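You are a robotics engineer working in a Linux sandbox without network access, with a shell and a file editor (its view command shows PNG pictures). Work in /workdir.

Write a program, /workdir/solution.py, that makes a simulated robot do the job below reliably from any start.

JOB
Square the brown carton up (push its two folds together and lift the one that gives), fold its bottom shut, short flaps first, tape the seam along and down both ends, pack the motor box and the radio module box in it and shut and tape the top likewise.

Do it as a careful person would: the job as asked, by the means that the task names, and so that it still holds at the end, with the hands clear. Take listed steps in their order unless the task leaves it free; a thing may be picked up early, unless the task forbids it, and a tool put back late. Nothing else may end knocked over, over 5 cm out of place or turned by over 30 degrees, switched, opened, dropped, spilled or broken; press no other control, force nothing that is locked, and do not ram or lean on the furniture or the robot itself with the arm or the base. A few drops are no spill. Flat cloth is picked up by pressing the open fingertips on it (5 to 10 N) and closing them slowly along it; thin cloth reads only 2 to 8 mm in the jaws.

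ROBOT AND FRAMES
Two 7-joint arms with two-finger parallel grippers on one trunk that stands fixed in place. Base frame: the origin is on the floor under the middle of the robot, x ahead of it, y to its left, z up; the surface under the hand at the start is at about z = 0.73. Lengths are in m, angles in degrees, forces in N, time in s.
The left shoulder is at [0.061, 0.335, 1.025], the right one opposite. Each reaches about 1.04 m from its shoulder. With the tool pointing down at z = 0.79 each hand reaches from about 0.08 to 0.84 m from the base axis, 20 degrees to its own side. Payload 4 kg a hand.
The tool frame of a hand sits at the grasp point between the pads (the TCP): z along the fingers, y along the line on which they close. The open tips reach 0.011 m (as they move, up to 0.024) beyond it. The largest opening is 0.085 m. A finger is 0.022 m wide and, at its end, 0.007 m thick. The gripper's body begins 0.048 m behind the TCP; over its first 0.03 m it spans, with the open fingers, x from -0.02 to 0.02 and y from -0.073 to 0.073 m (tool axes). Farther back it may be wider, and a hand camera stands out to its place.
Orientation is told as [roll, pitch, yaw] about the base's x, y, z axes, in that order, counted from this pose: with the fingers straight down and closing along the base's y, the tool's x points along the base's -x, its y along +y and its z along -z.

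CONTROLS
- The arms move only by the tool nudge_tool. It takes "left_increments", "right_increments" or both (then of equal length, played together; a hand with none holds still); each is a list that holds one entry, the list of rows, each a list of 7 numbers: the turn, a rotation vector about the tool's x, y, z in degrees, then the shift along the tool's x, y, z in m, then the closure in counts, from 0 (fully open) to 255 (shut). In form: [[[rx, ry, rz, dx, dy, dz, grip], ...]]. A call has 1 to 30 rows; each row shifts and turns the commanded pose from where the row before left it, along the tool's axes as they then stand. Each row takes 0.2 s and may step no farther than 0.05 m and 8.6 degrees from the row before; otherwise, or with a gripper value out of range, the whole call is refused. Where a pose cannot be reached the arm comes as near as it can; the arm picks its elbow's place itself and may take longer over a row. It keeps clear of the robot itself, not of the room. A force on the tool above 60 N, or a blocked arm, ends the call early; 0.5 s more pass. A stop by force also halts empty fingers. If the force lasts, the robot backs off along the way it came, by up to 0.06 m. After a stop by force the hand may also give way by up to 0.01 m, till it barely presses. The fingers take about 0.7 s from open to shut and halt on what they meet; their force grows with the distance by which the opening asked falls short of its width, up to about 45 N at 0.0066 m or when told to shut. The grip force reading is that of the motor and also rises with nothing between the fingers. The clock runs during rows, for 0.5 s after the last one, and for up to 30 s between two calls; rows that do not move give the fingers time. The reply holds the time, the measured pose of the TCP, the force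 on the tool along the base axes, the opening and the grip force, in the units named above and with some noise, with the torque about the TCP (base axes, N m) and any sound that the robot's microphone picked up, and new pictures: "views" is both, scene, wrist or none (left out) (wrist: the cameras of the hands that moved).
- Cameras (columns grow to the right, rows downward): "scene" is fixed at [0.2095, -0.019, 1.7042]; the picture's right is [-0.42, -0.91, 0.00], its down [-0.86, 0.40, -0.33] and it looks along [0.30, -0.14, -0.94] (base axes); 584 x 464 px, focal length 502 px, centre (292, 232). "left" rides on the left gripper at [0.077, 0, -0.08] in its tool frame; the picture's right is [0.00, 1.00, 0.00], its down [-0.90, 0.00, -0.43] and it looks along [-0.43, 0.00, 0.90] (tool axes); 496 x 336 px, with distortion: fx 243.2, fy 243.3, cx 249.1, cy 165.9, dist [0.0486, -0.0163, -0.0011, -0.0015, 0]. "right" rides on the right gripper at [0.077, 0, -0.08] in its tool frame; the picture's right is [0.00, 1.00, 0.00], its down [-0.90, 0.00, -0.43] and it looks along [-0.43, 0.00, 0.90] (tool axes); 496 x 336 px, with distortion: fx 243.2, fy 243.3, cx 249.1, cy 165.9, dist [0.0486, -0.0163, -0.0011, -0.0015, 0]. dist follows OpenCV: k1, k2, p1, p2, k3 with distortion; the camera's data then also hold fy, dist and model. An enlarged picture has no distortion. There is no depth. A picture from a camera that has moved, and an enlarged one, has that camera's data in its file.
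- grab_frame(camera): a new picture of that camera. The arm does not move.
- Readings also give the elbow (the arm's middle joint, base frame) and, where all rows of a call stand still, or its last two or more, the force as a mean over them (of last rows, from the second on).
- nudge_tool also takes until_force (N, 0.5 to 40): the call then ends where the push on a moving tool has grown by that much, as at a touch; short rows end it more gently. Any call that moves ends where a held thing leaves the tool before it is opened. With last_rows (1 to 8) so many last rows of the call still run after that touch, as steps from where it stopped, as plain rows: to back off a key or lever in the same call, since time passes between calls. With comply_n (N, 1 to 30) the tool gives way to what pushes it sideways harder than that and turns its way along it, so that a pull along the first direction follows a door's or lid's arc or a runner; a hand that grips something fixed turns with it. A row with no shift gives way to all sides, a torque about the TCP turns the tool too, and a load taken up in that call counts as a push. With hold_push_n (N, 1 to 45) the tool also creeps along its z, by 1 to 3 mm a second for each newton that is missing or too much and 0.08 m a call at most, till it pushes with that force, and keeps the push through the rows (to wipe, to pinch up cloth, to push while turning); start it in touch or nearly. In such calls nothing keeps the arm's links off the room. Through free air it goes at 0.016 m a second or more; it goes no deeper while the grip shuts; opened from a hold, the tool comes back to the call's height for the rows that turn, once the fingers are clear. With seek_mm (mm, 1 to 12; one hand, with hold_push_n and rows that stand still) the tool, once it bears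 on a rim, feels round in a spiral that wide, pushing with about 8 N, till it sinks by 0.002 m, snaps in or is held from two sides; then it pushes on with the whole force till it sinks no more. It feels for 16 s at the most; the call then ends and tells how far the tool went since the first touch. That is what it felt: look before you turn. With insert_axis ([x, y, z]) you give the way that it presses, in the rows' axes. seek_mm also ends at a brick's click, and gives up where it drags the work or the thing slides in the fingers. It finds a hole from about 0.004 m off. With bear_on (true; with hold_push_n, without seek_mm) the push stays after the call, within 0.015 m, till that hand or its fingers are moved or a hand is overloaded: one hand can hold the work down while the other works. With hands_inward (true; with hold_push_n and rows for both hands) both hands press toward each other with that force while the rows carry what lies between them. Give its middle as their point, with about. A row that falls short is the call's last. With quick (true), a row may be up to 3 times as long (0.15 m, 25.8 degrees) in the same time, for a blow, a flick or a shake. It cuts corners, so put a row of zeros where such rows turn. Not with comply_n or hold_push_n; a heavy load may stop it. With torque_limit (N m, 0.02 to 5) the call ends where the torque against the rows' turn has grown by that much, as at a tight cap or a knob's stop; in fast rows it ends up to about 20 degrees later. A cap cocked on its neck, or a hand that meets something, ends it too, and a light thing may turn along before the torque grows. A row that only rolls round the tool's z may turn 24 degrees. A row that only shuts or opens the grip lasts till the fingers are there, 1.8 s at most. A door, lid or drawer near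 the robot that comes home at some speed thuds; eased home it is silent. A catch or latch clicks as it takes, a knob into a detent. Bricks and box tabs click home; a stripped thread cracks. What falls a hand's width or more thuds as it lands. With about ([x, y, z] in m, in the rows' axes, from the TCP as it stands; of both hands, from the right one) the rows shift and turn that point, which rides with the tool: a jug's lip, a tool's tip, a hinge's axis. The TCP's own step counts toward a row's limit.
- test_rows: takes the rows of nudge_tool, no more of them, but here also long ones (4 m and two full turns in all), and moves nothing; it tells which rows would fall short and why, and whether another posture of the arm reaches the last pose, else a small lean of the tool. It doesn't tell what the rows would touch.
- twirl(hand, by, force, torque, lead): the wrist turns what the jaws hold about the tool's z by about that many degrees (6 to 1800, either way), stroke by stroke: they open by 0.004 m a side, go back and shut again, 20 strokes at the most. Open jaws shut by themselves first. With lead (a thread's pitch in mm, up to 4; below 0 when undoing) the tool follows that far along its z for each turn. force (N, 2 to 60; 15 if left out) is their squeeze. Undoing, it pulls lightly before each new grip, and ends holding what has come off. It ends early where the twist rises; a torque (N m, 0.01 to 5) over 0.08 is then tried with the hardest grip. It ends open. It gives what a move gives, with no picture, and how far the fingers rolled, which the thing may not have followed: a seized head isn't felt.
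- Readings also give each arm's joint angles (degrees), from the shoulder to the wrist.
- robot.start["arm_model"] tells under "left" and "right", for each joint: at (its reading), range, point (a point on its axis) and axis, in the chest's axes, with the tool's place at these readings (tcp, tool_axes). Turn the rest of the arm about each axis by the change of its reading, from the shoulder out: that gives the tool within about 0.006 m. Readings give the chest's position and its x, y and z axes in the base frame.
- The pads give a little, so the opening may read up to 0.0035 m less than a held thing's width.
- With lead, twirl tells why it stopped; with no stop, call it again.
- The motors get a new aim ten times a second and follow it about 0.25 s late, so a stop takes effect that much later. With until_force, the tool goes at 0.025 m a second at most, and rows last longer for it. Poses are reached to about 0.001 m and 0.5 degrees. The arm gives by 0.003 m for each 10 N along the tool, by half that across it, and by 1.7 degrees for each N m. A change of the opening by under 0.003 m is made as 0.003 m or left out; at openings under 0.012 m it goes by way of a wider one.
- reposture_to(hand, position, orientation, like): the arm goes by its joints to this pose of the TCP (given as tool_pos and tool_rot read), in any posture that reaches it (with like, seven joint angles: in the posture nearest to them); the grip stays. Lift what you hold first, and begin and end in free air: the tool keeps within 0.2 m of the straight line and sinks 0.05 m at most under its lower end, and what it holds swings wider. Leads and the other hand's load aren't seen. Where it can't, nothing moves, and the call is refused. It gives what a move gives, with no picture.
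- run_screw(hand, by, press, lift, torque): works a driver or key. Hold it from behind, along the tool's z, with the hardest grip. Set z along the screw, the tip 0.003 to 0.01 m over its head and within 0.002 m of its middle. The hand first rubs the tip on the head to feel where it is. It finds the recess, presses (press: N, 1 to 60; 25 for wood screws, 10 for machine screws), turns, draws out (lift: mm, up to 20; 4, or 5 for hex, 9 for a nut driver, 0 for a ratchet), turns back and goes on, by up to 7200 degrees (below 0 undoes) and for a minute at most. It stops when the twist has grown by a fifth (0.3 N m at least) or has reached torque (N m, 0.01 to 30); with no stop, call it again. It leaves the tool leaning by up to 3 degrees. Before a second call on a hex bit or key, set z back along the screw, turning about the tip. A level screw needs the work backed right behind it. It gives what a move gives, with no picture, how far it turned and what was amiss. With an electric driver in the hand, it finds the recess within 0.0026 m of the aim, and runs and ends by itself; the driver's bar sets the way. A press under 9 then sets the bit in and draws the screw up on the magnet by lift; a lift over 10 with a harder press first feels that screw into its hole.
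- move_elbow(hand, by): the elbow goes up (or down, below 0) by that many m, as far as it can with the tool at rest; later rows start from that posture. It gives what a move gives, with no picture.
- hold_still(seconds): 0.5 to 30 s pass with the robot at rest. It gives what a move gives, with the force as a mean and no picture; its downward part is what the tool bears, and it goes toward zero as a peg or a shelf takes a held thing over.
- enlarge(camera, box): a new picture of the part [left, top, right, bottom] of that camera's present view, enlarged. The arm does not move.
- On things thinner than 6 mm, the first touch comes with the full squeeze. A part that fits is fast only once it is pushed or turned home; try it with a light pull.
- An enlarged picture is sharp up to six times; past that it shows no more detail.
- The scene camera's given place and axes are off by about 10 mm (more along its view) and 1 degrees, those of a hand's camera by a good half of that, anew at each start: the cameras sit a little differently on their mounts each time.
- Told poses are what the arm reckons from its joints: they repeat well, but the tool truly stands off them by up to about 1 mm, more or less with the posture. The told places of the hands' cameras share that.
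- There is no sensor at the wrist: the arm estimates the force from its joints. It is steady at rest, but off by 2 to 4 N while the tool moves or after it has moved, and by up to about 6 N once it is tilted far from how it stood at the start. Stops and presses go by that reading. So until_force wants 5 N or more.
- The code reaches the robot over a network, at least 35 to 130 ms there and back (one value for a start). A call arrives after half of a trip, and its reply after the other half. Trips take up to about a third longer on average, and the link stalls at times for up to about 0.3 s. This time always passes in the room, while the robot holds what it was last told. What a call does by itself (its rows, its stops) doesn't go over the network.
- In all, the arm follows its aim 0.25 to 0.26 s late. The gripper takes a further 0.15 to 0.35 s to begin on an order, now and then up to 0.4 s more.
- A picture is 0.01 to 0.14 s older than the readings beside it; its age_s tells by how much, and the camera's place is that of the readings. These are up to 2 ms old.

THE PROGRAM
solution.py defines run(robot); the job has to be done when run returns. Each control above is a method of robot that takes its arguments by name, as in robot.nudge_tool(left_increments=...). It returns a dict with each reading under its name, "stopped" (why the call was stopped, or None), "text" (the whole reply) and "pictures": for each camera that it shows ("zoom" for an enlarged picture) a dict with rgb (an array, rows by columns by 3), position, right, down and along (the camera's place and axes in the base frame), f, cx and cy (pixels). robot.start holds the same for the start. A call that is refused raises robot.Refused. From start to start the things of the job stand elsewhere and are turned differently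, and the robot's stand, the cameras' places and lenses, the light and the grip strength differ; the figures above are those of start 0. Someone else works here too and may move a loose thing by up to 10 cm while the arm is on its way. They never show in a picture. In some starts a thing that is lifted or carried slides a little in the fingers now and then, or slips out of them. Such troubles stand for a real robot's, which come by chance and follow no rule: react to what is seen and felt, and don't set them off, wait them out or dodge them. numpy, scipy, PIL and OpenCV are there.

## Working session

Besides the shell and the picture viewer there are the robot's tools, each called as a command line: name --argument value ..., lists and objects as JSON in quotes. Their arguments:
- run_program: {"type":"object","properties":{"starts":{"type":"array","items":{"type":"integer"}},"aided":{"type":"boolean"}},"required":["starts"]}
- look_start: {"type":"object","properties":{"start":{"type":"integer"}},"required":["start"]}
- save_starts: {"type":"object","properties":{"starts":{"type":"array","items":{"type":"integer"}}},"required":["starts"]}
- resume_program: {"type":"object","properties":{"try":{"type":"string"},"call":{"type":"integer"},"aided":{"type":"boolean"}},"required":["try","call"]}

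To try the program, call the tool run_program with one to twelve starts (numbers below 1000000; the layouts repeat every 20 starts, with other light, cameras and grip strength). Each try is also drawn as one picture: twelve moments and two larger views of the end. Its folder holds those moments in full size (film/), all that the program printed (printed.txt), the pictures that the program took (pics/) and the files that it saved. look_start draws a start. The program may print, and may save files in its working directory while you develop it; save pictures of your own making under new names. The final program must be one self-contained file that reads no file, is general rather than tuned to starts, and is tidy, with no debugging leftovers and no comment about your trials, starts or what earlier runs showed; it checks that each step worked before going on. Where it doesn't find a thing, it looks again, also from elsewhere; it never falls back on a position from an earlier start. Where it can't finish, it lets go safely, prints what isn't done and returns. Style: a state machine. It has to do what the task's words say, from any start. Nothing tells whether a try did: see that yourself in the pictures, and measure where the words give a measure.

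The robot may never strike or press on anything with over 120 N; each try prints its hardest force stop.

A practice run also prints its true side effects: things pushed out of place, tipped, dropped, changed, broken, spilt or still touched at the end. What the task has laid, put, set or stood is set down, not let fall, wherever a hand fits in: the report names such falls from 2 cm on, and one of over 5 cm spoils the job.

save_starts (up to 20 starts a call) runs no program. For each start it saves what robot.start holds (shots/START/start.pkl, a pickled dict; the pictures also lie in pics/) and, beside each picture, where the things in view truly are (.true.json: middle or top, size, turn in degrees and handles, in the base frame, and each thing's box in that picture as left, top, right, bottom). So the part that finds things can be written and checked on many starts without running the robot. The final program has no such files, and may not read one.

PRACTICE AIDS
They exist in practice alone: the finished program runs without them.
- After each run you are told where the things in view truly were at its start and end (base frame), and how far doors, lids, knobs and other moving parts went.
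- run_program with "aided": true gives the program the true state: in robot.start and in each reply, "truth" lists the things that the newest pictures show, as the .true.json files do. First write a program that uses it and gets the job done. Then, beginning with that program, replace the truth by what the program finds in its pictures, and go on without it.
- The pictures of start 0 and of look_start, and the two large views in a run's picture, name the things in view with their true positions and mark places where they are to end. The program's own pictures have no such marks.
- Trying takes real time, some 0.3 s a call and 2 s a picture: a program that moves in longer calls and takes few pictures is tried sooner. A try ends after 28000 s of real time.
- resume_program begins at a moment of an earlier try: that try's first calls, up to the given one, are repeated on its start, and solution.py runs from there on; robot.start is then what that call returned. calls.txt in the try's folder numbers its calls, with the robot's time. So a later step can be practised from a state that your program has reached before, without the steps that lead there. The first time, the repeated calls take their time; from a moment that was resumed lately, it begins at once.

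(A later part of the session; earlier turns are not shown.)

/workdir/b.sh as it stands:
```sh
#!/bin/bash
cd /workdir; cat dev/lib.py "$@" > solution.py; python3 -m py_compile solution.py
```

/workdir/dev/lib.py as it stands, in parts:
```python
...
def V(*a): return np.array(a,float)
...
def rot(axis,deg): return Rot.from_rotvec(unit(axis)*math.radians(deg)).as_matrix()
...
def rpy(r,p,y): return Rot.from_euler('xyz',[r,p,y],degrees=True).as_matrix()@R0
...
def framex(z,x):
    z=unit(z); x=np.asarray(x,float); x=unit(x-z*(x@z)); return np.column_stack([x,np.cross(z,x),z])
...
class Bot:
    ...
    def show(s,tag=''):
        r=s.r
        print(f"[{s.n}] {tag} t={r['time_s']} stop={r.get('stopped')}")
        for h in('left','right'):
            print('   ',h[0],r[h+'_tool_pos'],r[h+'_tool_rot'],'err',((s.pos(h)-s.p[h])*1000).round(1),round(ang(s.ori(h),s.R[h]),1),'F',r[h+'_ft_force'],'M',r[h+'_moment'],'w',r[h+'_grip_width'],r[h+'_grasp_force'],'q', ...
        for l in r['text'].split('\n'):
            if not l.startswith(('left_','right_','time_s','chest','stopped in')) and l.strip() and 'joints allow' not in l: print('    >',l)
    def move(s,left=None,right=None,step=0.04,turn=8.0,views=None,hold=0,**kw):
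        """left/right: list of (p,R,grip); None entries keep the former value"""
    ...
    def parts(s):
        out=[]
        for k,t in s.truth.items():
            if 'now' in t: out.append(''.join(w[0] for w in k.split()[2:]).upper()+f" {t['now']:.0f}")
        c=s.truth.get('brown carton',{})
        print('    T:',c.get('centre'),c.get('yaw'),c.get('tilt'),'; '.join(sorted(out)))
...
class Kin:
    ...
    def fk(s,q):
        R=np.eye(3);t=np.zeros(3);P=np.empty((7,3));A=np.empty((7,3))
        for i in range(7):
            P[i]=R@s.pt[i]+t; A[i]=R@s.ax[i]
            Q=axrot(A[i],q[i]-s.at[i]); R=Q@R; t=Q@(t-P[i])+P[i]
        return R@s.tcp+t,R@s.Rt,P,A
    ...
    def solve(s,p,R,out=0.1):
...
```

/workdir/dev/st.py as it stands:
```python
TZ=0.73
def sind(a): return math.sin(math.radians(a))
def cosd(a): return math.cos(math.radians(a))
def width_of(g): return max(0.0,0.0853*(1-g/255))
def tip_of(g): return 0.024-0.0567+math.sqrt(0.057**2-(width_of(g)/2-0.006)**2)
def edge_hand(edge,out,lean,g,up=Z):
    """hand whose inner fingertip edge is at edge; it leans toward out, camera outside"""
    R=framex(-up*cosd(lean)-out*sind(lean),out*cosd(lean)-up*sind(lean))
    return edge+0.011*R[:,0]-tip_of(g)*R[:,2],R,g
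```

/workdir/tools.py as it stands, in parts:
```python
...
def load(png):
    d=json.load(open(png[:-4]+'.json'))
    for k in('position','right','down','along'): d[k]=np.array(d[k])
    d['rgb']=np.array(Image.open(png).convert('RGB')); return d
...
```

View /workdir/view/layouts.png

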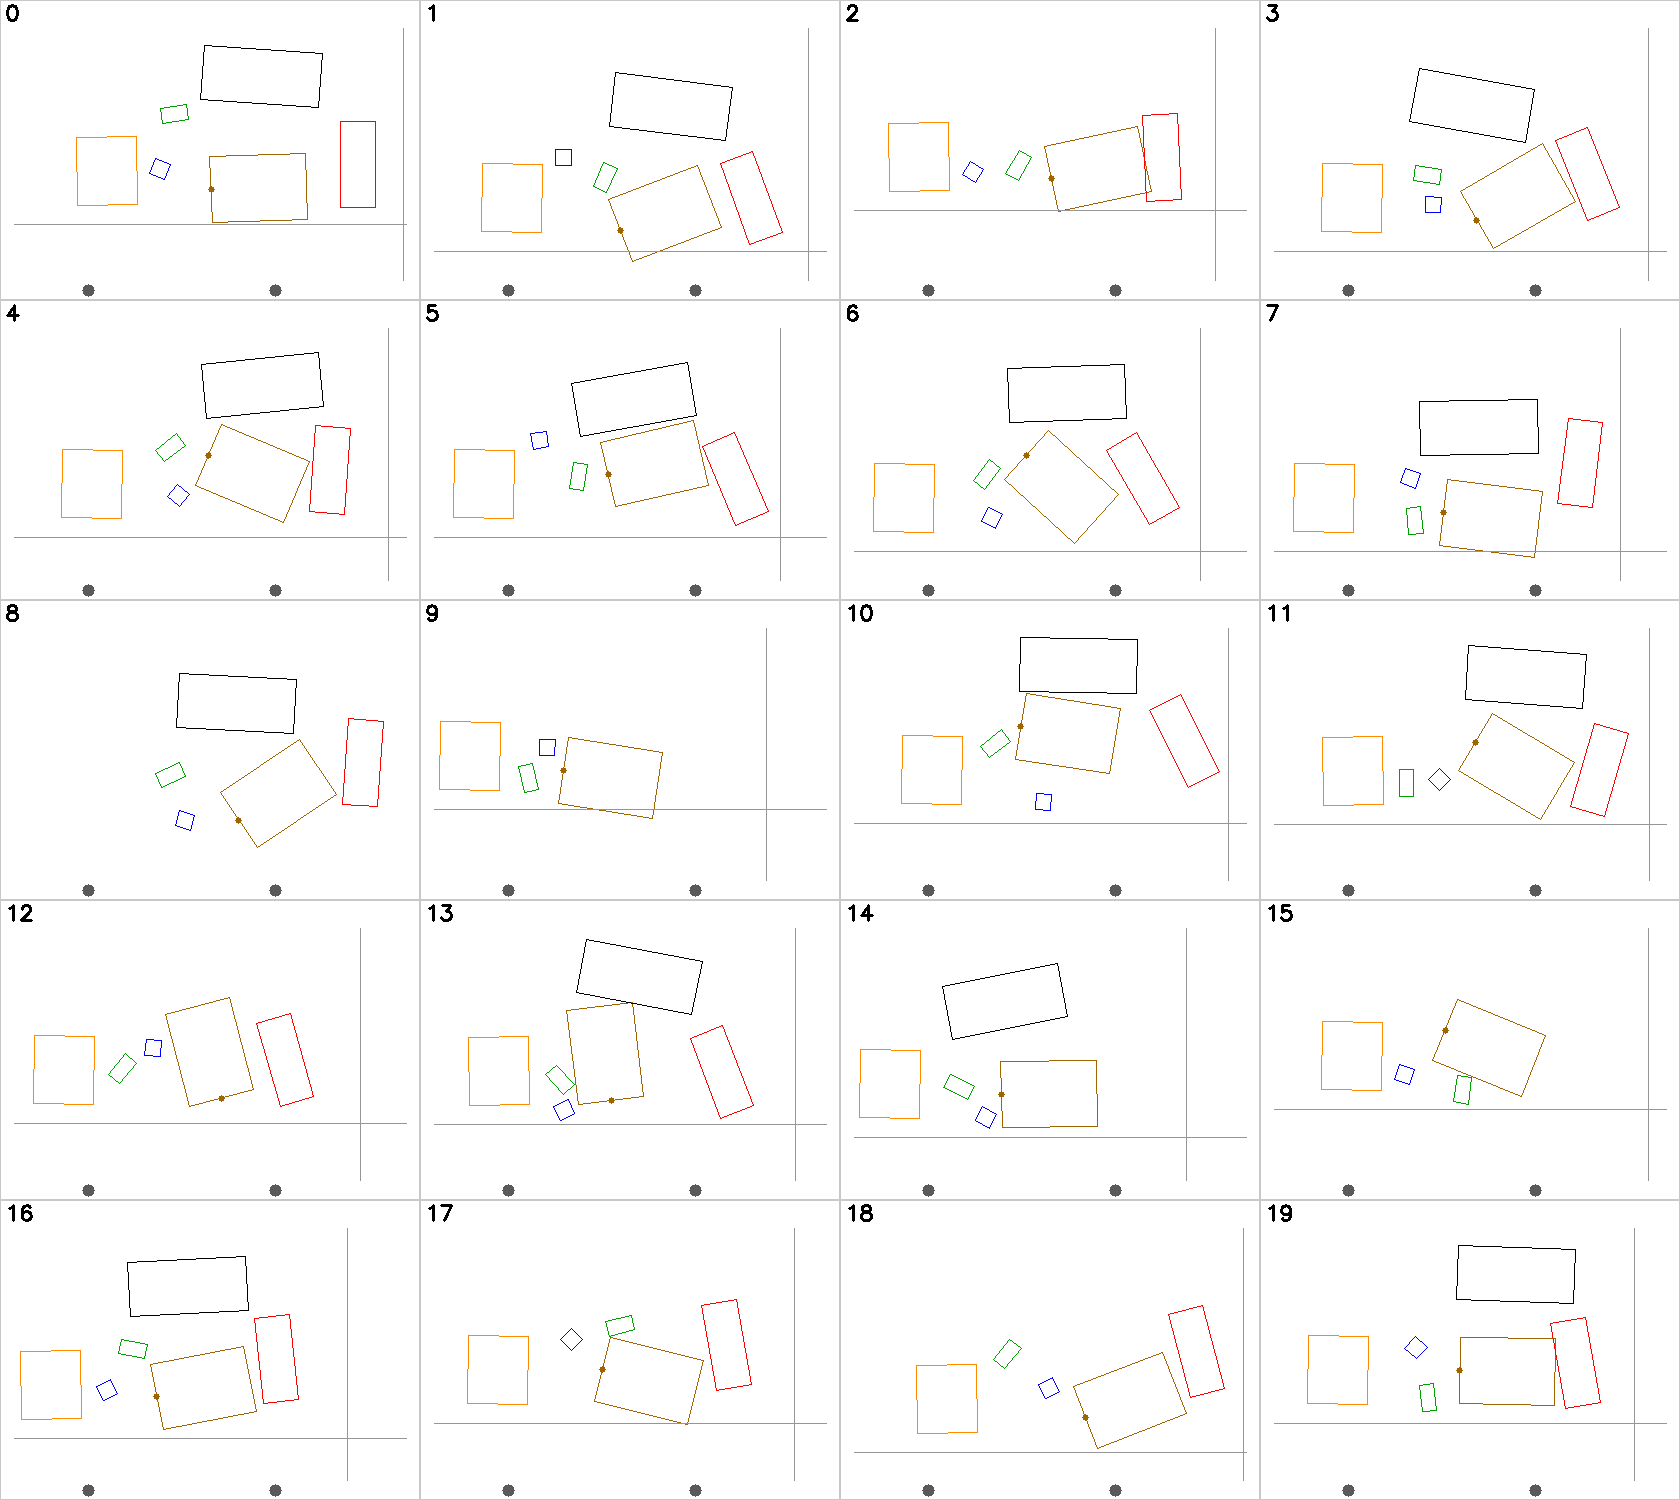

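```bash
cd /workdir; python3 -c "
import pickle
for i in range(20):
    s=pickle.load(open(f'shots/{i}/start.pkl','rb'));print(i,s['left_tool_pos'],s['left_tool_rot'],[int(x) for x in s['left_joint angles']],s['right_tool_pos'],s['right_tool_rot'],[int(x) for x in s['right_joint angles']],s['chest position'])
s=pickle.load(open('shots/0/start.pkl','rb'));print(s['arm_model']['left']);print(s.keys())
"; ls runs/008_start0 runs/008_start0/film; cat runs/008_start0/printed.txt | cut -c1-220
```

```text
0 [0.4473, 0.1052, 1.0444] [0.0, 0.0, 0.0] [8, 22, -32, 81, 12, 78, 139] [0.4592, -0.2908, 1.0319] [0.0, 0.0, 0.0] [-43, 38, -85, 91, 38, 86, 135] [-0.0, -0.0001, 1.0248]
1 [0.4467, 0.1087, 1.0384] [0.0, 0.0, 0.0] [9, 22, -29, 83, 10, 77, 140] [0.4991, -0.3354, 0.9836] [0.1, -0.1, 0.0] [35, 27, 55, 93, -23, 71, -156] [0.0, -0.0001, 1.0248]
2 [0.5403, 0.0552, 1.0608] [-0.1, 0.0, 0.1] [16, 37, -30, 54, 17, 91, 139] [0.4662, -0.358, 1.0419] [0.0, -0.1, 0.0] [45, 25, 73, 92, -24, 80, -149] [-0.0001, 0.0001, 1.0247]
3 [0.5383, 0.0739, 1.0439] [0.0, 0.0, 0.1] [14, 35, -28, 60, 16, 87, 141] [0.4471, -0.4618, 1.0464] [0.0, 0.0, 0.1] [20, 18, 53, 91, -14, 78, -144] [-0.0001, -0.0001, 1.0248]
4 [0.5251, 0.1383, 1.0163] [0.1, 0.0, -0.1] [0, 33, -39, 74, 20, 79, 141] [0.502, -0.3749, 0.9804] [0.0, 0.1, 0.1] [29, 27, 52, 93, -23, 71, -151] [-0.0, 0.0001, 1.0248]
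5 [0.5466, 0.2297, 0.9803] [-0.1, -0.1, 0.1] [-16, 37, -51, 79, 29, 76, 144] [0.4287, -0.1671, 1.072] [0.1, -0.1, 0.0] [-10, 18, -46, 86, 13, 81, 143] [0.0001, -0.0001, 1.0249]
6 [0.4916, 0.2314, 1.0216] [0.0, 0.0, 0.0] [-22, 29, -55, 85, 24, 77, 145] [0.506, -0.1989, 0.9648] [0.0, 0.0, -0.1] [-14, 33, -49, 88, 26, 70, 140] [0.0, 0.0, 1.0248]
7 [0.5078, 0.1946, 1.0145] [0.1, 0.1, 0.0] [-6, 27, -36, 81, 16, 75, 148] [0.4866, -0.2423, 1.0509] [0.0, 0.0, 0.0] [-30, 34, -73, 82, 32, 86, 138] [0.0002, -0.0001, 1.0249]
8 [0.4533, -0.0751, 1.0727] [0.0, 0.1, 0.1] [47, 36, 3, 49, -2, 93, 135] [0.4566, -0.5279, 1.0494] [-0.1, 0.0, 0.1] [0, 20, 37, 84, -12, 79, -140] [-0.0001, 0.0001, 1.0245]
9 [0.5075, 0.3681, 1.0396] [-0.1, -0.1, 0.0] [20, 21, 37, 84, -13, 78, -162] [0.4503, -0.0936, 1.047] [0.0, 0.0, 0.1] [15, 22, -22, 80, 8, 79, 141] [-0.0, 0.0001, 1.0247]
10 [0.5146, 0.1754, 0.9953] [0.0, 0.0, 0.1] [-3, 30, -35, 81, 17, 73, 146] [0.5272, -0.3398, 1.0062] [0.0, -0.1, 0.1] [-38, 39, -68, 82, 36, 82, 150] [-0.0001, -0.0001, 1.0249]
11 [0.456, 0.0637, 1.0019] [0.0, -0.1, 0.1] [20, 26, -20, 82, 9, 72, 138] [0.5259, -0.3417, 1.0036] [0.1, -0.1, 0.0] [-39, 39, -68, 83, 36, 81, 150] [-0.0001, -0.0002, 1.0247]
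12 [0.5063, 0.1978, 1.0318] [0.1, 0.0, 0.0] [-18, 34, -61, 79, 30, 83, 137] [0.4188, -0.1905, 1.0709] [0.1, -0.1, 0.0] [-22, 18, -59, 88, 16, 81, 141] [0.0001, -0.0001, 1.0247]
13 [0.4909, 0.2324, 0.9822] [-0.1, 0.0, 0.0] [-15, 26, -41, 91, 18, 69, 150] [0.5069, -0.1951, 1.0016] [0.0, 0.0, 0.0] [-13, 32, -50, 83, 25, 76, 141] [-0.0, -0.0, 1.0248]
14 [0.5486, 0.3036, 0.9847] [0.0, 0.0, 0.1] [-31, 43, -67, 80, 39, 81, 144] [0.439, -0.1365, 1.0564] [0.1, 0.0, 0.1] [-1, 20, -40, 84, 13, 79, 140] [-0.0, 0.0001, 1.0247]
15 [0.5069, 0.1959, 1.005] [0.0, 0.0, 0.0] [-6, 27, -35, 83, 16, 74, 149] [0.4663, -0.2799, 1.0274] [0.0, -0.1, 0.0] [-40, 38, -83, 90, 38, 85, 135] [-0.0, 0.0, 1.0249]
16 [0.4844, 0.3717, 1.0011] [0.1, 0.0, -0.1] [41, 32, 75, 94, -32, 78, -141] [0.5364, -0.0854, 0.9887] [0.0, -0.1, 0.0] [10, 37, -32, 70, 19, 77, 138] [0.0001, -0.0, 1.0248]
17 [0.5331, 0.1072, 1.0169] [0.0, 0.0, 0.1] [7, 34, -33, 69, 18, 80, 141] [0.464, -0.2832, 1.0445] [0.0, 0.0, 0.0] [-41, 36, -83, 89, 36, 86, 137] [0.0001, -0.0001, 1.025]
18 [0.3727, -0.0519, 1.0629] [-0.1, -0.1, 0.0] [54, 25, 5, 70, -2, 84, 131] [0.4121, -0.5976, 1.0411] [0.0, 0.0, 0.0] [-25, 19, 17, 84, -5, 76, -137] [-0.0001, 0.0, 1.0248]
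19 [0.5292, 0.1234, 0.9707] [0.0, 0.0, 0.1] [6, 34, -30, 77, 17, 72, 142] [0.4839, -0.339, 0.9897] [0.0, -0.1, 0.1] [39, 26, 60, 96, -23, 71, -154] [0.0, -0.0001, 1.0248]
{'at': [8.41, 22.8, -32.29, 81.93, 12.14, 78.76, 138.98], 'range': [[-175.0, 175.0], [-126.0, 126.0], [-175.0, 175.0], [2.0, 145.0], [-175.0, 175.0], [-117.0, 117.0], [-175.0, 175.0]], 'point': [[0.06, 0.33, -0.1284], [0.0608, 0.3353, 0.0], [0.1424, 0.3297, 0.1939], [0.2191, 0.3129, 0.3892], [0.3694, 0.1738, 0.3499], [0.4477, 0.1054, 0.3292], [0.4475, 0.1052, 0.1618]], 'axis': [[0.0, 0.0, -1.0], [0.1463, 0.9892, 0.0], [0.3834, -0.0567, 0.9219], [0.6108, 0.7642, -0.207], [0.7397, -0.6441, -0.1949], [0.6565, 0.7543, -0.0007], [-0.0005, -0.0005, -1.0]], 'slides': [False, False, False, False, False, False, False], 'tcp': [0.4474, 0.1052, 0.0197], 'tool_axes': [[-1.0, 0.0003, 0.0005], [0.0003, 1.0, -0.0005], [-0.0005, -0.0005, -1.0]]}
dict_keys(['stopped', 'text', 'time_s', 'left_tool_pos', 'left_tool_rot', 'left_ft_force', 'left_moment', 'left_grip_width', 'left_grasp_force', 'left_joint angles', 'left_elbow', 'right_tool_pos', 'right_tool_rot', 'right_ft_force', 'right_moment', 'right_grip_width', 'right_grasp_force', 'right_joint angles', 'right_elbow', 'chest position', 'chest axes', 'pictures', 'arm_model'])
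runs/008_start0:
calls.txt
film
film.png
pics
printed.txt
solution.py

runs/008_start0/film:
00_34s.png
01_38s.png
02_40s.png
03_45s.png
04_48s.png
05_52s.png
06_55s.png
07_57s.png
08_60s.png
09_74s.png
10_74s.png
11_74s.png
[1] a=0 t=37.8 stop=None
    l [0.4213, -0.0933, 0.753] [0.1, 0.1, -88.1] err [0.1 1.8 0. ] 0.2 F [-1.7, 4.4, 1.0] M [-0.15, -0.08, -0.14] w 0.0485 0.3 q [44, 52, -8, 82, 9, 46, -148]
    r [0.434, -0.4548, 0.7539] [0.1, 0.1, 91.8] err [ 0.3 -2.   0.9] 0.2 F [0.0, -2.7, -0.7] M [-0.15, -0.08, 0.08] w 0.0485 0.3 q [-33, 41, -21, 116, 31, 27, -99]
    T: [0.425, -0.204, 0.732] -88.0 0 BBF 0; BTF 0; BW 178; FBF 0; FTF 0; LBF 0; LTF 0; LW 2; RBF -0; RTF -0; RW 2
[2] a=4 t=40.5 stop=None
    l [0.4227, -0.0925, 0.7605] [-0.1, 2.0, -88.3] err [ 1.  15.8 -5.7] 2.0 F [-2.2, 22.6, 0.0] M [0.18, -0.14, -0.45] w 0.0485 0.5 q [45, 52, -7, 79, 9, 49, -148]
    r [0.4337, -0.4531, 0.7543] [0.0, 1.1, 91.5] err [  0.5 -13.2   1.3] 1.2 F [1.4, -20.9, -0.6] M [-0.4, 0.14, 0.3] w 0.0485 0.5 q [-31, 41, -20, 116, 32, 27, -101]
    T: [0.426, -0.203, 0.735] -88.0 2 BBF 0; BTF 0; BW 176; FBF 0; FTF 0; LBF 0; LTF 0; LW 4; RBF -0; RTF -0; RW 4
[3] a=10 t=42.9 stop=None
    l [0.4221, -0.0952, 0.7826] [0.0, 1.2, -88.1] err [ 0.6  9.3 -3.1] 1.2 F [-2.2, 16.5, 1.5] M [-0.06, -0.25, -0.33] w 0.0485 0.4 q [45, 50, -8, 79, 8, 51, -148]
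    r [0.4338, -0.4537, 0.7539] [0.0, 0.6, 91.6] err [ 0.4 -7.8  0.9] 0.7 F [1.6, -14.3, -0.9] M [-0.17, 0.13, 0.2] w 0.0485 0.5 q [-32, 41, -20, 116, 31, 27, -100]
    T: [0.426, -0.204, 0.747] -88.0 9 BBF 0; BTF 0; BW 169; FBF 0; FTF 0; LBF 0; LTF 0; LW 11; RBF -0; RTF -0; RW 11
[4] a=20 t=45.2 stop=None
    l [0.4226, -0.1024, 0.816] [0.0, 0.8, -88.1] err [ 1.   5.5 -1.4] 0.8 F [-1.6, 10.5, 0.8] M [0.16, -0.12, -0.3] w 0.0485 0.3 q [45, 48, -8, 77, 8, 55, -147]
    r [0.4344, -0.4566, 0.7531] [0.0, 0.4, 91.6] err [ 0.8 -5.8  0.1] 0.6 F [1.0, -10.3, -0.4] M [-0.12, 0.16, 0.1] w 0.0485 0.4 q [-33, 41, -20, 116, 31, 27, -99]
    T: [0.426, -0.209, 0.768] -88.0 16 BBF 0; BTF 0; BW 166; FBF 0; FTF 0; LBF 0; LTF 0; LW 14; RBF -0; RTF -0; RW 14
[5] a=40 t=48.4 stop=None
    l [0.4239, -0.1357, 0.8756] [0.1, 0.5, -88.2] err [1.1 4.9 2. ] 0.5 F [-2.2, 10.6, 5.2] M [-0.08, 0.05, -0.35] w 0.0485 0.2 q [47, 47, -9, 67, 8, 66, -149]
    r [0.4341, -0.4573, 0.7531] [0.1, 0.3, 91.6] err [ 0.4 -5.5  0.1] 0.5 F [1.0, -9.8, -0.7] M [-0.08, 0.07, 0.14] w 0.0485 0.1 q [-33, 41, -21, 116, 31, 27, -99]
    T: [0.427, -0.225, 0.793] -88.0 38 BBF 0; BTF 0; BW 140; FBF 0; FTF 0; LBF 0; LTF 0; LW 40; RBF -0; RTF 0; RW 40
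[6] a=60 t=51.7 stop=None
    l [0.4257, -0.189, 0.9236] [0.1, -0.1, -88.1] err [1.1 3.  9.4] 0.2 F [-4.2, 12.1, 13.6] M [-0.19, 0.04, -0.25] w 0.0488 3.3 q [51, 51, -9, 49, 7, 79, -150]
    r [0.434, -0.4581, 0.7535] [0.0, 0.4, 91.6] err [ 0.3 -5.3  0.5] 0.6 F [1.2, -10.3, -0.8] M [-0.08, 0.07, 0.12] w 0.0485 0.0 q [-33, 41, -20, 116, 31, 27, -99]
    T: [0.428, -0.251, 0.818] -89.0 59 BBF 0; BTF 0; BW 119; FBF 0; FTF 0; LBF 0; LTF 0; LW 61; RBF 0; RTF 0; RW 61
[7] a=90 t=55.0 stop=None
    l [0.4272, -0.2676, 0.9514] [0.3, -1.0, -87.8] err [-0.8 21.8 10.4] 1.1 F [-0.3, 3.8, 14.6] M [-0.17, 0.22, 0.06] w 0.0492 4.0 q [58, 69, -6, 3, 6, 105, -150]
    r [0.4344, -0.463, 0.7561] [-0.1, -26.1, 92.0] err [0.3 0.9 0.4] 3.9 F [0.2, -1.5, -0.6] M [0.0, -0.06, 0.05] w 0.0485 0.0 q [-61, 57, -42, 101, 18, 46, -72]
    > left hand out of reach, approached as far as the arm can: row 13 (row 13: joint 4 at its end (1 is at the shoulder); short by 0.008 m and 0.0 degrees)
    T: [0.429, -0.291, 0.832] -88.0 83 BBF 0; BTF 0; BW 91; FBF 0; FTF 0; LBF 0; LTF 0; LW 89; RBF 0; RTF 0; RW 89
[8]  t=56.8 stop=None
    l [0.4268, -0.2578, 0.9499] [0.3, -0.9, -87.8] err [-0.8 21.7  8.9] 1.0 F [-0.1, 4.0, 12.3] M [-0.29, -0.08, -0.25] w 0.0492 3.1 q [56, 64, -7, 17, 6, 97, -151]
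    r [0.4343, -0.4632, 0.756] [0.0, -26.0, 91.9] err [0.2 0.7 0.3] 4.0 F [0.1, -1.2, -0.6] M [0.01, -0.08, 0.03] w 0.0479 0.1 q [-61, 57, -42, 102, 18, 46, -72]
    T: [0.429, -0.286, 0.831] -88.0 80 BBF 0; BTF 0; BW 94; FBF 0; FTF 0; LBF 0; LTF 0; LW 86; RBF 0; RTF 0; RW 86
[9]  t=59.9 stop=None
    l [0.4256, -0.2275, 0.9426] [0.2, -0.4, -87.8] err [-1.  22.   1.6] 0.5 F [0.5, 1.3, 2.8] M [0.1, 0.15, -0.15] w 0.0485 0.3 q [54, 56, -7, 34, 6, 88, -151]
    r [0.4344, -0.4633, 0.756] [-0.1, -26.0, 92.0] err [0.3 0.6 0.3] 4.0 F [0.1, -1.2, -0.4] M [0.0, -0.11, 0.04] w 0.0479 0.1 q [-61, 57, -42, 102, 18, 46, -72]
    T: [0.428, -0.27, 0.827] -88.0 71 BBF 0; BTF 0; BW 104; FBF 0; FTF 0; LBF 0; LTF 0; LW 76; RBF 0; RTF 0; RW 76
[10]  t=62.9 stop=None
    l [0.4231, -0.1681, 0.9393] [0.2, -0.3, -87.8] err [-1.4 21.4 -1.7] 0.4 F [0.9, 1.7, 0.7] M [-0.21, -0.12, 0.04] w 0.0485 0.1 q [50, 47, -7, 54, 6, 78, -149]
    r [0.4344, -0.4631, 0.7562] [-0.1, -26.1, 92.0] err [0.3 0.8 0.5] 3.9 F [0.0, -0.2, 0.7] M [0.0, -0.11, 0.06] w 0.0485 0.0 q [-61, 57, -42, 102, 18, 46, -72]
    T: [0.415, -0.194, 0.732] -86.0 0 BBF 0; BTF 0; BW 145; FBF -0; FTF -0; LBF 0; LTF 0; LW 35; RBF 1; RTF 1; RW 35
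    T: [0.415, -0.194, 0.732] -86.0 0 BBF 0; BTF 0; BW 145; FBF -0; FTF -0; LBF 0; LTF 0; LW 35; RBF 1; RTF 1; RW 35
```

```bash
cd /workdir; cat >> dev/lib.py <<'E'
def joints(b,h): return np.radians(b.r[h+'_joint angles'])
def travel(b,h,p,R,g=None,out=0.08,**kw):
    k=b.kin[h]; q0=joints(b,h); q1,e,P=k.solve(p,R,out)
    if e>2e-3: print('travel: unreachable',h,p,e)
    n=max(1,math.ceil(np.degrees(np.abs(q1-q0)).max()/7)); p0=b.p[h]
    w=[(p0+(p-p0)*i/n,k.fk(q0+(q1-q0)*i/n)[1] if i<n else R,g) for i in range(1,n+1)]
    return b.move(**{h:w},**kw)
def down(yaw): return rpy(0,0,yaw)
def grip_of(w): return int(np.clip(round(255*(1-w/0.0853)),0,255))
E
cat > dev/e4.py <<'E'
def T(b,n): return b.truth[n]
def run(robot):
    b=Bot(robot)
    ts=V(*T(b,'folded orange t-shirt')['centre']); m=T(b,'motor box'); c=V(*m['centre'])
    yaw=(m['yaw']-135)%90+135
    travel(b,'left',V(c[0],c[1],0.9),down(yaw),0); b.show('over')
    b.move(left=[(V(c[0],c[1],0.758),),(None,None,grip_of(0.05))],hold=2); b.show('grip')
    pk=V(ts[0]+0.2,ts[1]-0.05,0.758)
    b.move(left=[(V(c[0],c[1],0.85),),(pk+0.09*Z,down(180)),(pk+0.01*Z,)])
    b.move(left=[(pk,),(None,None,0)],step=0.004,hold=2); b.move(left=(pk+0.12*Z,),views='scene'); b.show('parked')
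    t=T(b,'brown carton'); c=V(*t['centre']); c[2]=TZ; u=rot(Z,t['yaw'])@X
    top=TZ+0.008+0.024
    travel(b,'left',c-0.03*u+0.12*Z,down(180),255); travel(b,'right',c+0.17*u+0.12*Z,down(90),255); b.show('over carton')
    L=c-0.03*u;Rr=c+0.17*u
    def at(p,z): return (V(p[0],p[1],z),)
    b.move(left=at(L,top+0.01),right=at(Rr,top+0.01))
    b.move(left=at(L,top-0.004),right=at(Rr,top-0.004),step=0.002,hold=3); b.show('press')
    c2=V(0.46,ts[1]-0.3,TZ); u2=-Y
    b.move(left=at(c2-0.03*u2,top-0.004),right=at(c2+0.17*u2,top-0.004),step=0.01,hold=3,views='scene'); b.show('drag'); b.parts()
    b.move(left=at(c2-0.03*u2,top+0.05),right=at(c2+0.17*u2,top+0.05),views='scene'); b.show('up'); b.parts()
E
./b.sh dev/st.py dev/e4.py
```

```text
(no output)
```

run_program --starts '[0]' --aided true

```text
start 0: the program ran to its end; ended at 40 s after 12 calls; force stops 0; side effects: none; picture: runs/015_start0/film.png
truly, at the start (base frame, m): brown carton middle [0.425, -0.204, 0.732], turned -88.0 degrees; motor box middle [0.496, 0.079, 0.75], turned 68.0 degrees; brown carton inside top [0.383, -0.205, 0.803], turned -88.0 degrees; radio module box middle [0.693, 0.027, 0.746], turned 99.0 degrees; brown carton back wall middle [0.429, -0.344, 0.741], turned to 178.0 degrees (shut 90.0, open 0.0); brown carton back top flap middle [0.513, -0.342, 0.741], turned to 0.0 degrees (shut 90.0, open 0.0); brown carton front top flap middle [0.509, -0.202, 0.732], turned to 0.0 degrees (shut 90.0, open 0.0); brown carton back bottom flap middle [0.345, -0.346, 0.741], turned to 0.0 degrees (shut 90.0, open 0.0); brown carton left wall middle [0.424, -0.174, 0.738], turned to 2.0 degrees (shut 90.0, open 0.0); brown carton left top flap middle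 [0.504, -0.172, 0.738], turned to 0.0 degrees (shut 90.0, open 0.0); folded orange t-shirt middle [0.49, 0.268, 0.761], turned -89.0 degrees; brown carton front bottom flap middle [0.341, -0.206, 0.732], turned to 0.0 degrees (shut 90.0, open 0.0); brown carton left bottom flap middle [0.345, -0.176, 0.738], turned to 0.0 degrees (shut 90.0, open 0.0); carton leaflet middle [0.827, -0.284, 0.863], turned -94.0 degrees; red tape gun middle [0.511, -0.629, 0.759], turned 0.0 degrees
truly, at the end (base frame, m): brown carton middle [0.461, -0.034, 0.732], turned -91.0 degrees; motor box middle [0.69, 0.218, 0.75], turned 90.0 degrees; brown carton inside top [0.419, -0.034, 0.803], turned -91.0 degrees; radio module box middle [0.693, 0.027, 0.746], turned 99.0 degrees; brown carton left wall middle [0.461, -0.004, 0.738], turned to 2.0 degrees (shut 90.0, open 0.0); brown carton back wall middle [0.459, -0.174, 0.741], turned to 178.0 degrees (shut 90.0, open 0.0); brown carton right wall middle [0.459, -0.204, 0.734], turned to 2.0 degrees (shut 90.0, open 0.0); brown carton left bottom flap middle [0.381, -0.003, 0.738], turned to 0.0 degrees (shut 90.0, open 0.0); brown carton left top flap middle [0.541, -0.005, 0.738], turned to 0.0 degrees (shut 90.0, open 0.0); brown carton right top flap middle [0.539, -0.205, 0.734], turned to 0.0 degrees (shut 90.0, open 0.0); brown carton right bottom flap middle [0.379, -0.203, 0.734], turned to 0.0 degrees (shut 90.0, open 0.0); brown carton back top flap middle [0.543, -0.175, 0.741], turned to 0.0 degrees (shut 90.0, open 0.0); brown carton back bottom flap middle [0.375, -0.173, 0.741], turned to 0.0 degrees (shut 90.0, open 0.0); brown carton front bottom flap middle [0.377, -0.033, 0.732], turned to 0.1 degrees (shut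 90.0, open 0.0); brown carton front top flap middle [0.545, -0.035, 0.732], turned to 0.1 degrees (shut 90.0, open 0.0); folded orange t-shirt middle [0.49, 0.268, 0.761], turned -89.0 degrees
truly, parts that move: brown carton back wall turns from 90 (shut) to 0 (open) degrees: 178 at the start, 178 to 178 on the way, 178 at the end; brown carton back top flap turns from 90 (shut) to 0 (open) degrees: 0 at the start, 0 to 0 on the way, 0 at the end; brown carton front top flap turns from 90 (shut) to 0 (open) degrees: 0 at the start, 0 to 0.1 on the way, 0.1 at the end; brown carton back bottom flap turns from 90 (shut) to 0 (open) degrees: 0 at the start, 0 to 0 on the way, 0 at the end; brown carton left wall turns from 90 (shut) to 0 (open) degrees: 2 at the start, 2 to 2 on the way, 2 at the end; brown carton left top flap turns from 90 (shut) to 0 (open) degrees: 0 at the start, 0 to 0 on the way, 0 at the end; brown carton front bottom flap turns from 90 (shut) to 0 (open) degrees: 0 at the start, 0 to 0.1 on the way, 0.1 at the end; brown carton left bottom flap turns from 90 (shut) to 0 (open) degrees: 0 at the start, 0 to 0 on the way, 0 at the end
] M [-0.08, -0.14, 0.07] w 0.0851 0.1 q [32, 34, 5, 87, -3, 58, -4]
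    r [0.4592, -0.2908, 1.032] [0.0, 0.0, 0.0] err [0.  0.  0.1] 0.0 F [-0.6, 0.0, -0.1] M [0.03, -0.09, -0.01] w 0.0851 0.1 q [-43, 38, -85, 91, 38, 86, 135]
[2] grip t=8.8 stop=None
    l [0.4961, 0.0787, 0.758] [0.2, 0.2, 157.8] err [ 0.1 -0.3  0. ] 0.3 F [-0.2, 1.6, -0.4] M [-0.42, -0.14, 0.05] w 0.0561 35.2 q [32, 46, 5, 95, -6, 38, -2]
    r [0.4592, -0.2908, 1.0319] [0.0, -0.1, 0.0] err [0. 0. 0.] 0.1 F [-1.1, 0.0, 0.0] M [0.05, -0.11, 0.03] w 0.0851 0.0 q [-43, 38, -85, 91, 38, 86, 135]
[5] parked t=15.3 stop=None
    l [0.6903, 0.2178, 0.878] [-0.1, -0.1, -179.9] err [ 0.3 -0.2  0. ] 0.2 F [0.5, -0.5, -0.9] M [0.17, 0.05, -0.01] w 0.0851 0.1 q [14, 53, 10, 52, -8, 74, -5]
    r [0.4593, -0.2907, 1.0319] [0.0, 0.0, 0.0] err [0.1 0.1 0. ] 0.0 F [-1.1, 0.1, -0.5] M [0.0, -0.14, 0.06] w 0.0851 0.0 q [-43, 38, -85, 91, 38, 86, 135]
[8] over carton t=30.4 stop=None
    l [0.4241, -0.1741, 0.8499] [0.2, 0.0, -180.0] err [ 0.1 -0.1 -0.1] 0.2 F [-0.1, 1.0, -0.5] M [-0.16, 0.04, -0.06] w 0.0 36.0 q [59, 52, 11, 61, -9, 67, -48]
    r [0.4313, -0.3743, 0.849] [0.2, 0.0, 89.8] err [ 0.4 -0.4 -1. ] 0.3 F [-0.1, 0.8, 0.4] M [-0.11, -0.07, 0.08] w 0.0 36.0 q [-10, 25, -5, 116, 3, 38, -86]
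[10] press t=34.1 stop=None
    l [0.4245, -0.1747, 0.7645] [0.3, 0.1, -180.0] err [ 0.5 -0.7  6.5] 0.3 F [-3.4, 3.8, 10.7] M [0.02, -0.21, 0.04] w 0.0 34.4 q [58, 58, 10, 65, -10, 57, -47]
    r [0.4312, -0.3742, 0.7646] [0.0, -0.1, 90.0] err [ 0.3 -0.3  6.6] 0.1 F [-3.8, 0.0, 18.8] M [0.06, 0.02, 0.35] w 0.0 35.2 q [-9, 36, -2, 120, 4, 23, -87]
[11] drag t=39.0 stop=None
    l [0.4606, -0.0057, 0.7638] [0.8, 0.2, 179.9] err [ 0.6 -3.7  5.8] 0.8 F [-1.3, -2.3, 8.2] M [-0.31, -0.15, 0.02] w 0.0 35.4 q [44, 47, 9, 91, -10, 41, -30]
    r [0.4624, -0.2062, 0.7654] [-0.3, 0.1, 89.6] err [ 2.4 -4.2  7.4] 0.5 F [-0.6, -5.4, 18.3] M [-0.02, 0.05, -0.03] w 0.0 34.7 q [17, 39, 0, 111, 0, 28, -107]
    T: [0.461, -0.037, 0.732] -90.0 0 BBF 0; BTF 0; BW 178; FBF 0; FTF 0; LBF 0; LTF 0; LW 2
[12] up t=40.1 stop=None
    l [0.4601, -0.001, 0.8114] [0.2, 0.0, 180.0] err [ 0.1  1.  -0.6] 0.2 F [-0.5, 0.1, 0.3] M [-0.12, -0.18, -0.09] w 0.0 36.1 q [45, 42, 10, 89, -9, 47, -31]
    r [0.4603, -0.2031, 0.811] [-0.1, 0.0, 89.9] err [ 0.3 -1.1 -1. ] 0.1 F [-0.5, -0.3, 0.4] M [0.04, -0.04, -0.07] w 0.0 35.7 q [17, 33, 0, 110, 0, 36, -106]
    T: [0.461, -0.034, 0.732] -91.0 0 BBF 0; BTF 0; BW 178; FBF 0; FTF 0; LBF 0; LTF 0; LW 2
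```

```bash
cd /workdir; cat > dev/e5.py <<'E'
def run(robot):
    b=Bot(robot); b.g={'left':255,'right':255}
    u=rot(Z,-91)@X; v=np.cross(Z,u)
    c=V(0.461,-0.034,0.73); A0=c-0.1*u; C=c+0.24*u; B=c+0.1*u+0.0035*Z
    I=np.interp; w=0.04; gl=grip_of(w); lam=20
    def left(a,back=0.0):
        z=-Z*cosd(lam)+u*sind(lam); n=u*cosd(lam)+Z*sind(lam)
        K=B+0.2*(-u*cosd(a)+Z*sind(a))+0.0035*(-u*sind(a)-Z*cosd(a))*(a>0)
        top=0.007+0.2*sind(a)
        zO=TZ+top+I(a,[0,10,45,80],[0.0105,0.008,-0.002,-0.004])-w*sind(lam)
        pre=I(a,[0,1,2,6,10,20,30,50,70],[2,8,10,10,9,7,5,3,2])/1000
        sl=min(math.tan(math.radians(lam)),1/math.tan(math.radians(max(a,1))))
        PO=K+u*(max(0,K[2]-zO)*sl+pre-back); PO[2]=zO
        return PO+w/2*n-tip_of(gl)*z,framex(z,v),gl
    def right(a,back=0.0):
        pre=I(a,[0,1,2,6,10,20,30,50,70],[2,8,10,10,9,7,5,3,2])/1000
        lr=I(a,[40,85],[0,24]); h=0.002+0.022*sind(lr)
        e=C+Z*h+u*(I(a,[0,90],[0,0.0035])-pre+back-(h-0.0035)*cosd(a)/max(sind(a),0.5)*(a>40))
        return edge_hand(e,u,lr,110)
    def go(al,both=True,**k):
        r=b.move(left=[left(a) for a in al],right=[right(a) for a in al] if both else None,hold=3,views='scene',**k); b.show('a=%s'%al[-1]); b.parts()
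    l,r=left(0,0.014),right(0,0.014)
    b.move(left=[(l[0]+0.04*Z,)+l[1:],l],right=[(r[0]+0.04*Z,)+r[1:],r],step=0.02); b.show('down')
    go([0],step=0.003)
    go([0.3,0.6,1,1.5,2,3,4,5,6,7,8,9,10,12,14,16,18,20])
    go(np.arange(22,61,2))
    go(np.arange(62,89,2))
    r=right(88,0.02); b.move(right=[r,(r[0]+0.1*Z+0.05*u,),(r[0]+0.15*Z+0.2*u,down(90))],views='scene',hold=2); b.show('right away'); b.parts()
    for al in(np.arange(90,111,2),np.arange(112,131,2),np.arange(132,147,2),np.arange(144,119,-2),np.arange(118,99,-2),np.arange(98,89,-2)): go(al,False)
    b.move(left=(b.p['left']+0.05*Z,),step=0.005,hold=5,views='scene'); b.show('up'); b.parts()
E
./b.sh dev/st.py dev/e5.py
```

```text
(no output)
```

resume_program --try "015_start0" --call 12 --aided true

```text
start 0: the program ran to its end; ended at 82 s after 13 calls; force stops 1, the hardest at 60 N; side effects: none; picture: runs/016_start0/film.png
truly, at the start (base frame, m): brown carton middle [0.425, -0.204, 0.732], turned -88.0 degrees; motor box middle [0.496, 0.079, 0.75], turned 68.0 degrees; brown carton inside top [0.383, -0.205, 0.803], turned -88.0 degrees; radio module box middle [0.693, 0.027, 0.746], turned 99.0 degrees; brown carton back wall middle [0.429, -0.344, 0.741], turned to 178.0 degrees (shut 90.0, open 0.0); brown carton back top flap middle [0.513, -0.342, 0.741], turned to 0.0 degrees (shut 90.0, open 0.0); brown carton front top flap middle [0.509, -0.202, 0.732], turned to 0.0 degrees (shut 90.0, open 0.0); brown carton back bottom flap middle [0.345, -0.346, 0.741], turned to 0.0 degrees (shut 90.0, open 0.0); brown carton left wall middle [0.424, -0.174, 0.738], turned to 2.0 degrees (shut 90.0, open 0.0); brown carton left top flap middle [0.504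, -0.172, 0.738], turned to 0.0 degrees (shut 90.0, open 0.0); folded orange t-shirt middle [0.49, 0.268, 0.761], turned -89.0 degrees; brown carton front bottom flap middle [0.341, -0.206, 0.732], turned to 0.0 degrees (shut 90.0, open 0.0); brown carton left bottom flap middle [0.345, -0.176, 0.738], turned to 0.0 degrees (shut 90.0, open 0.0); carton leaflet middle [0.827, -0.284, 0.863], turned -94.0 degrees; red tape gun middle [0.511, -0.629, 0.759], turned 0.0 degrees
truly, at the end (base frame, m): brown carton middle [0.457, -0.269, 0.875], turned 88.0 degrees; motor box middle [0.69, 0.218, 0.75], turned 90.0 degrees; radio module box middle [0.693, 0.027, 0.746], turned 99.0 degrees; brown carton left wall middle [0.454, -0.364, 0.803], turned to 84.6 degrees (shut 90.0, open 0.0); brown carton front bottom flap middle [0.374, -0.266, 0.875], turned to -0.0 degrees (shut 90.0, open 0.0); brown carton right wall middle [0.461, -0.16, 0.803], turned to 84.6 degrees (shut 90.0, open 0.0); brown carton front top flap middle [0.541, -0.271, 0.875], turned to 0.0 degrees (shut 90.0, open 0.0); brown carton left top flap middle [0.534, -0.366, 0.803], turned to 0.1 degrees (shut 90.0, open 0.0); brown carton left bottom flap middle [0.375, -0.362, 0.803], turned to 0.1 degrees (shut 90.0, open 0.0); red tape gun middle [0.511, -0.629, 0.759], turned 0.0 degrees; brown carton right bottom flap middle [0.381, -0.158, 0.804], turned to 0.3 degrees (shut 90.0, open 0.0); brown carton back wall middle [0.458, -0.256, 0.732], turned to 95.4 degrees (shut 90.0, open 0.0); brown carton back bottom flap middle [0.374, -0.253, 0.732], turned to 0.0 degrees (shut 90.0, open 0.0); brown carton back top flap middle [0.542, -0.258, 0.732], turned to 0.0 degrees (shut 90.0, open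 0.0); carton leaflet middle [0.827, -0.284, 0.863], turned -94.0 degrees
truly, parts that move: brown carton back wall turns from 90 (shut) to 0 (open) degrees: 178 at the start, 45 to 178 on the way, 95.4 at the end; brown carton back top flap turns from 90 (shut) to 0 (open) degrees: 0 at the start, 0 to 0 on the way, 0 at the end; brown carton front top flap turns from 90 (shut) to 0 (open) degrees: 0 at the start, 0 to 0.1 on the way, 0 at the end; brown carton back bottom flap turns from 90 (shut) to 0 (open) degrees: 0 at the start, 0 to 0 on the way, 0 at the end; brown carton left wall turns from 90 (shut) to 0 (open) degrees: 2 at the start, 2 to 135 on the way, 84.6 at the end; brown carton left top flap turns from 90 (shut) to 0 (open) degrees: 0 at the start, 0 to 0.1 on the way, 0.1 at the end; brown carton front bottom flap turns from 90 (shut) to 0 (open) degrees: 0 at the start, 0 to 0.1 on the way, -0 at the end; brown carton left bottom flap turns from 90 (shut) to 0 (open) degrees: 0 at the start, 0 to 0.1 on the way, 0.1 at the end
0.861] [20.0, 0.0, 179.0] err [ 0.8 -0.3  1.8] 0.0 F [1.2, 2.0, 2.5] M [-0.14, 0.16, -0.17] w 0.0399 0.1 q [51, 56, 0, 52, -14, 55, -44]
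    r [0.453, -0.5136, 0.9049] [0.3, -0.2, 89.9] err [ 0.4  0.2 -1. ] 0.4 F [0.3, 0.8, 0.3] M [-0.08, -0.02, 0.09] w 0.0488 0.1 q [-37, 27, -17, 100, 9, 54, -73]
    > stops so far: 1, the hardest at 60 N
    T: [0.461, -0.184, 0.834] 88.0 180 BBF 0; BTF 0; BW 45; FBF -0; FTF 0; LBF 0; LTF 0; LW 135; RBF 0; RW 110
[10] a=120 t=72.4 stop=None
    l [0.4578, -0.2348, 0.9212] [20.0, -0.1, 179.0] err [0.3 0.  0.7] 0.1 F [0.1, 1.4, -0.1] M [0.02, -0.15, -0.02] w 0.0396 0.0 q [48, 47, -1, 60, -14, 57, -41]
    r [0.453, -0.5136, 0.9049] [0.3, -0.2, 89.9] err [ 0.4  0.2 -1. ] 0.4 F [0.3, 0.9, 0.2] M [-0.08, -0.04, 0.1] w 0.0488 0.1 q [-37, 27, -17, 100, 9, 54, -73]
    > stops so far: 1, the hardest at 60 N
    T: [0.457, -0.269, 0.875] 88.0 180 BBF 0; BTF 0; BW 95; FBF -0; FTF 0; LBF 0; LTF 0; LW 85; RBF 0; RTF 0; RW 85
[11] a=100 t=75.6 stop=None
    l [0.4588, -0.1762, 0.9442] [20.0, -0.1, 179.0] err [ 0.3 -0.5 -0.1] 0.1 F [-0.3, 2.0, 0.0] M [-0.13, -0.14, -0.04] w 0.0396 0.1 q [43, 40, -2, 70, -15, 56, -37]
    r [0.453, -0.5136, 0.9049] [0.3, -0.2, 89.9] err [ 0.4  0.2 -1. ] 0.4 F [0.4, 0.8, 0.1] M [-0.06, -0.04, 0.1] w 0.0488 0.1 q [-37, 27, -17, 100, 9, 54, -73]
    > stops so far: 1, the hardest at 60 N
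    T: [0.457, -0.269, 0.875] 88.0 180 BBF 0; BTF 0; BW 95; FBF -0; FTF 0; LBF 0; LTF 0; LW 85; RBF 0; RTF 0; RW 85
[12] a=90 t=77.9 stop=None
    l [0.4588, -0.1436, 0.9477] [20.0, -0.1, 179.0] err [-0.3 -0.   0.4] 0.1 F [0.1, 1.0, -0.5] M [-0.03, 0.01, -0.09] w 0.0396 0.2 q [40, 37, -3, 75, -15, 54, -34]
    r [0.453, -0.5136, 0.9049] [0.3, -0.2, 89.9] err [ 0.4  0.2 -1. ] 0.4 F [0.3, 0.8, 0.3] M [-0.05, -0.03, 0.1] w 0.0488 0.0 q [-37, 27, -17, 100, 9, 54, -73]
    > stops so far: 1, the hardest at 60 N
    T: [0.457, -0.269, 0.875] 88.0 180 BBF 0; BTF 0; BW 95; FBF -0; FTF 0; LBF 0; LTF 0; LW 85; RBF 0; RTF 0; RW 85
[13] up t=81.5 stop=None
    l [0.4595, -0.143, 0.9972] [20.0, -0.1, 179.0] err [ 0.4  0.6 -0.1] 0.1 F [-1.1, 2.5, -1.6] M [-0.28, -0.14, -0.04] w 0.0396 0.1 q [40, 35, -2, 70, -15, 62, -36]
    r [0.453, -0.5136, 0.9049] [0.3, -0.2, 89.9] err [ 0.4  0.2 -1. ] 0.4 F [0.4, 0.8, 0.1] M [-0.07, -0.01, 0.1] w 0.0488 0.1 q [-37, 27, -17, 100, 9, 54, -73]
    > stops so far: 1, the hardest at 60 N
    T: [0.457, -0.269, 0.875] 88.0 180 BBF 0; BTF 0; BW 95; FBF -0; FTF 0; LBF 0; LTF 0; LW 85; RBF 0; RTF 0; RW 85
```

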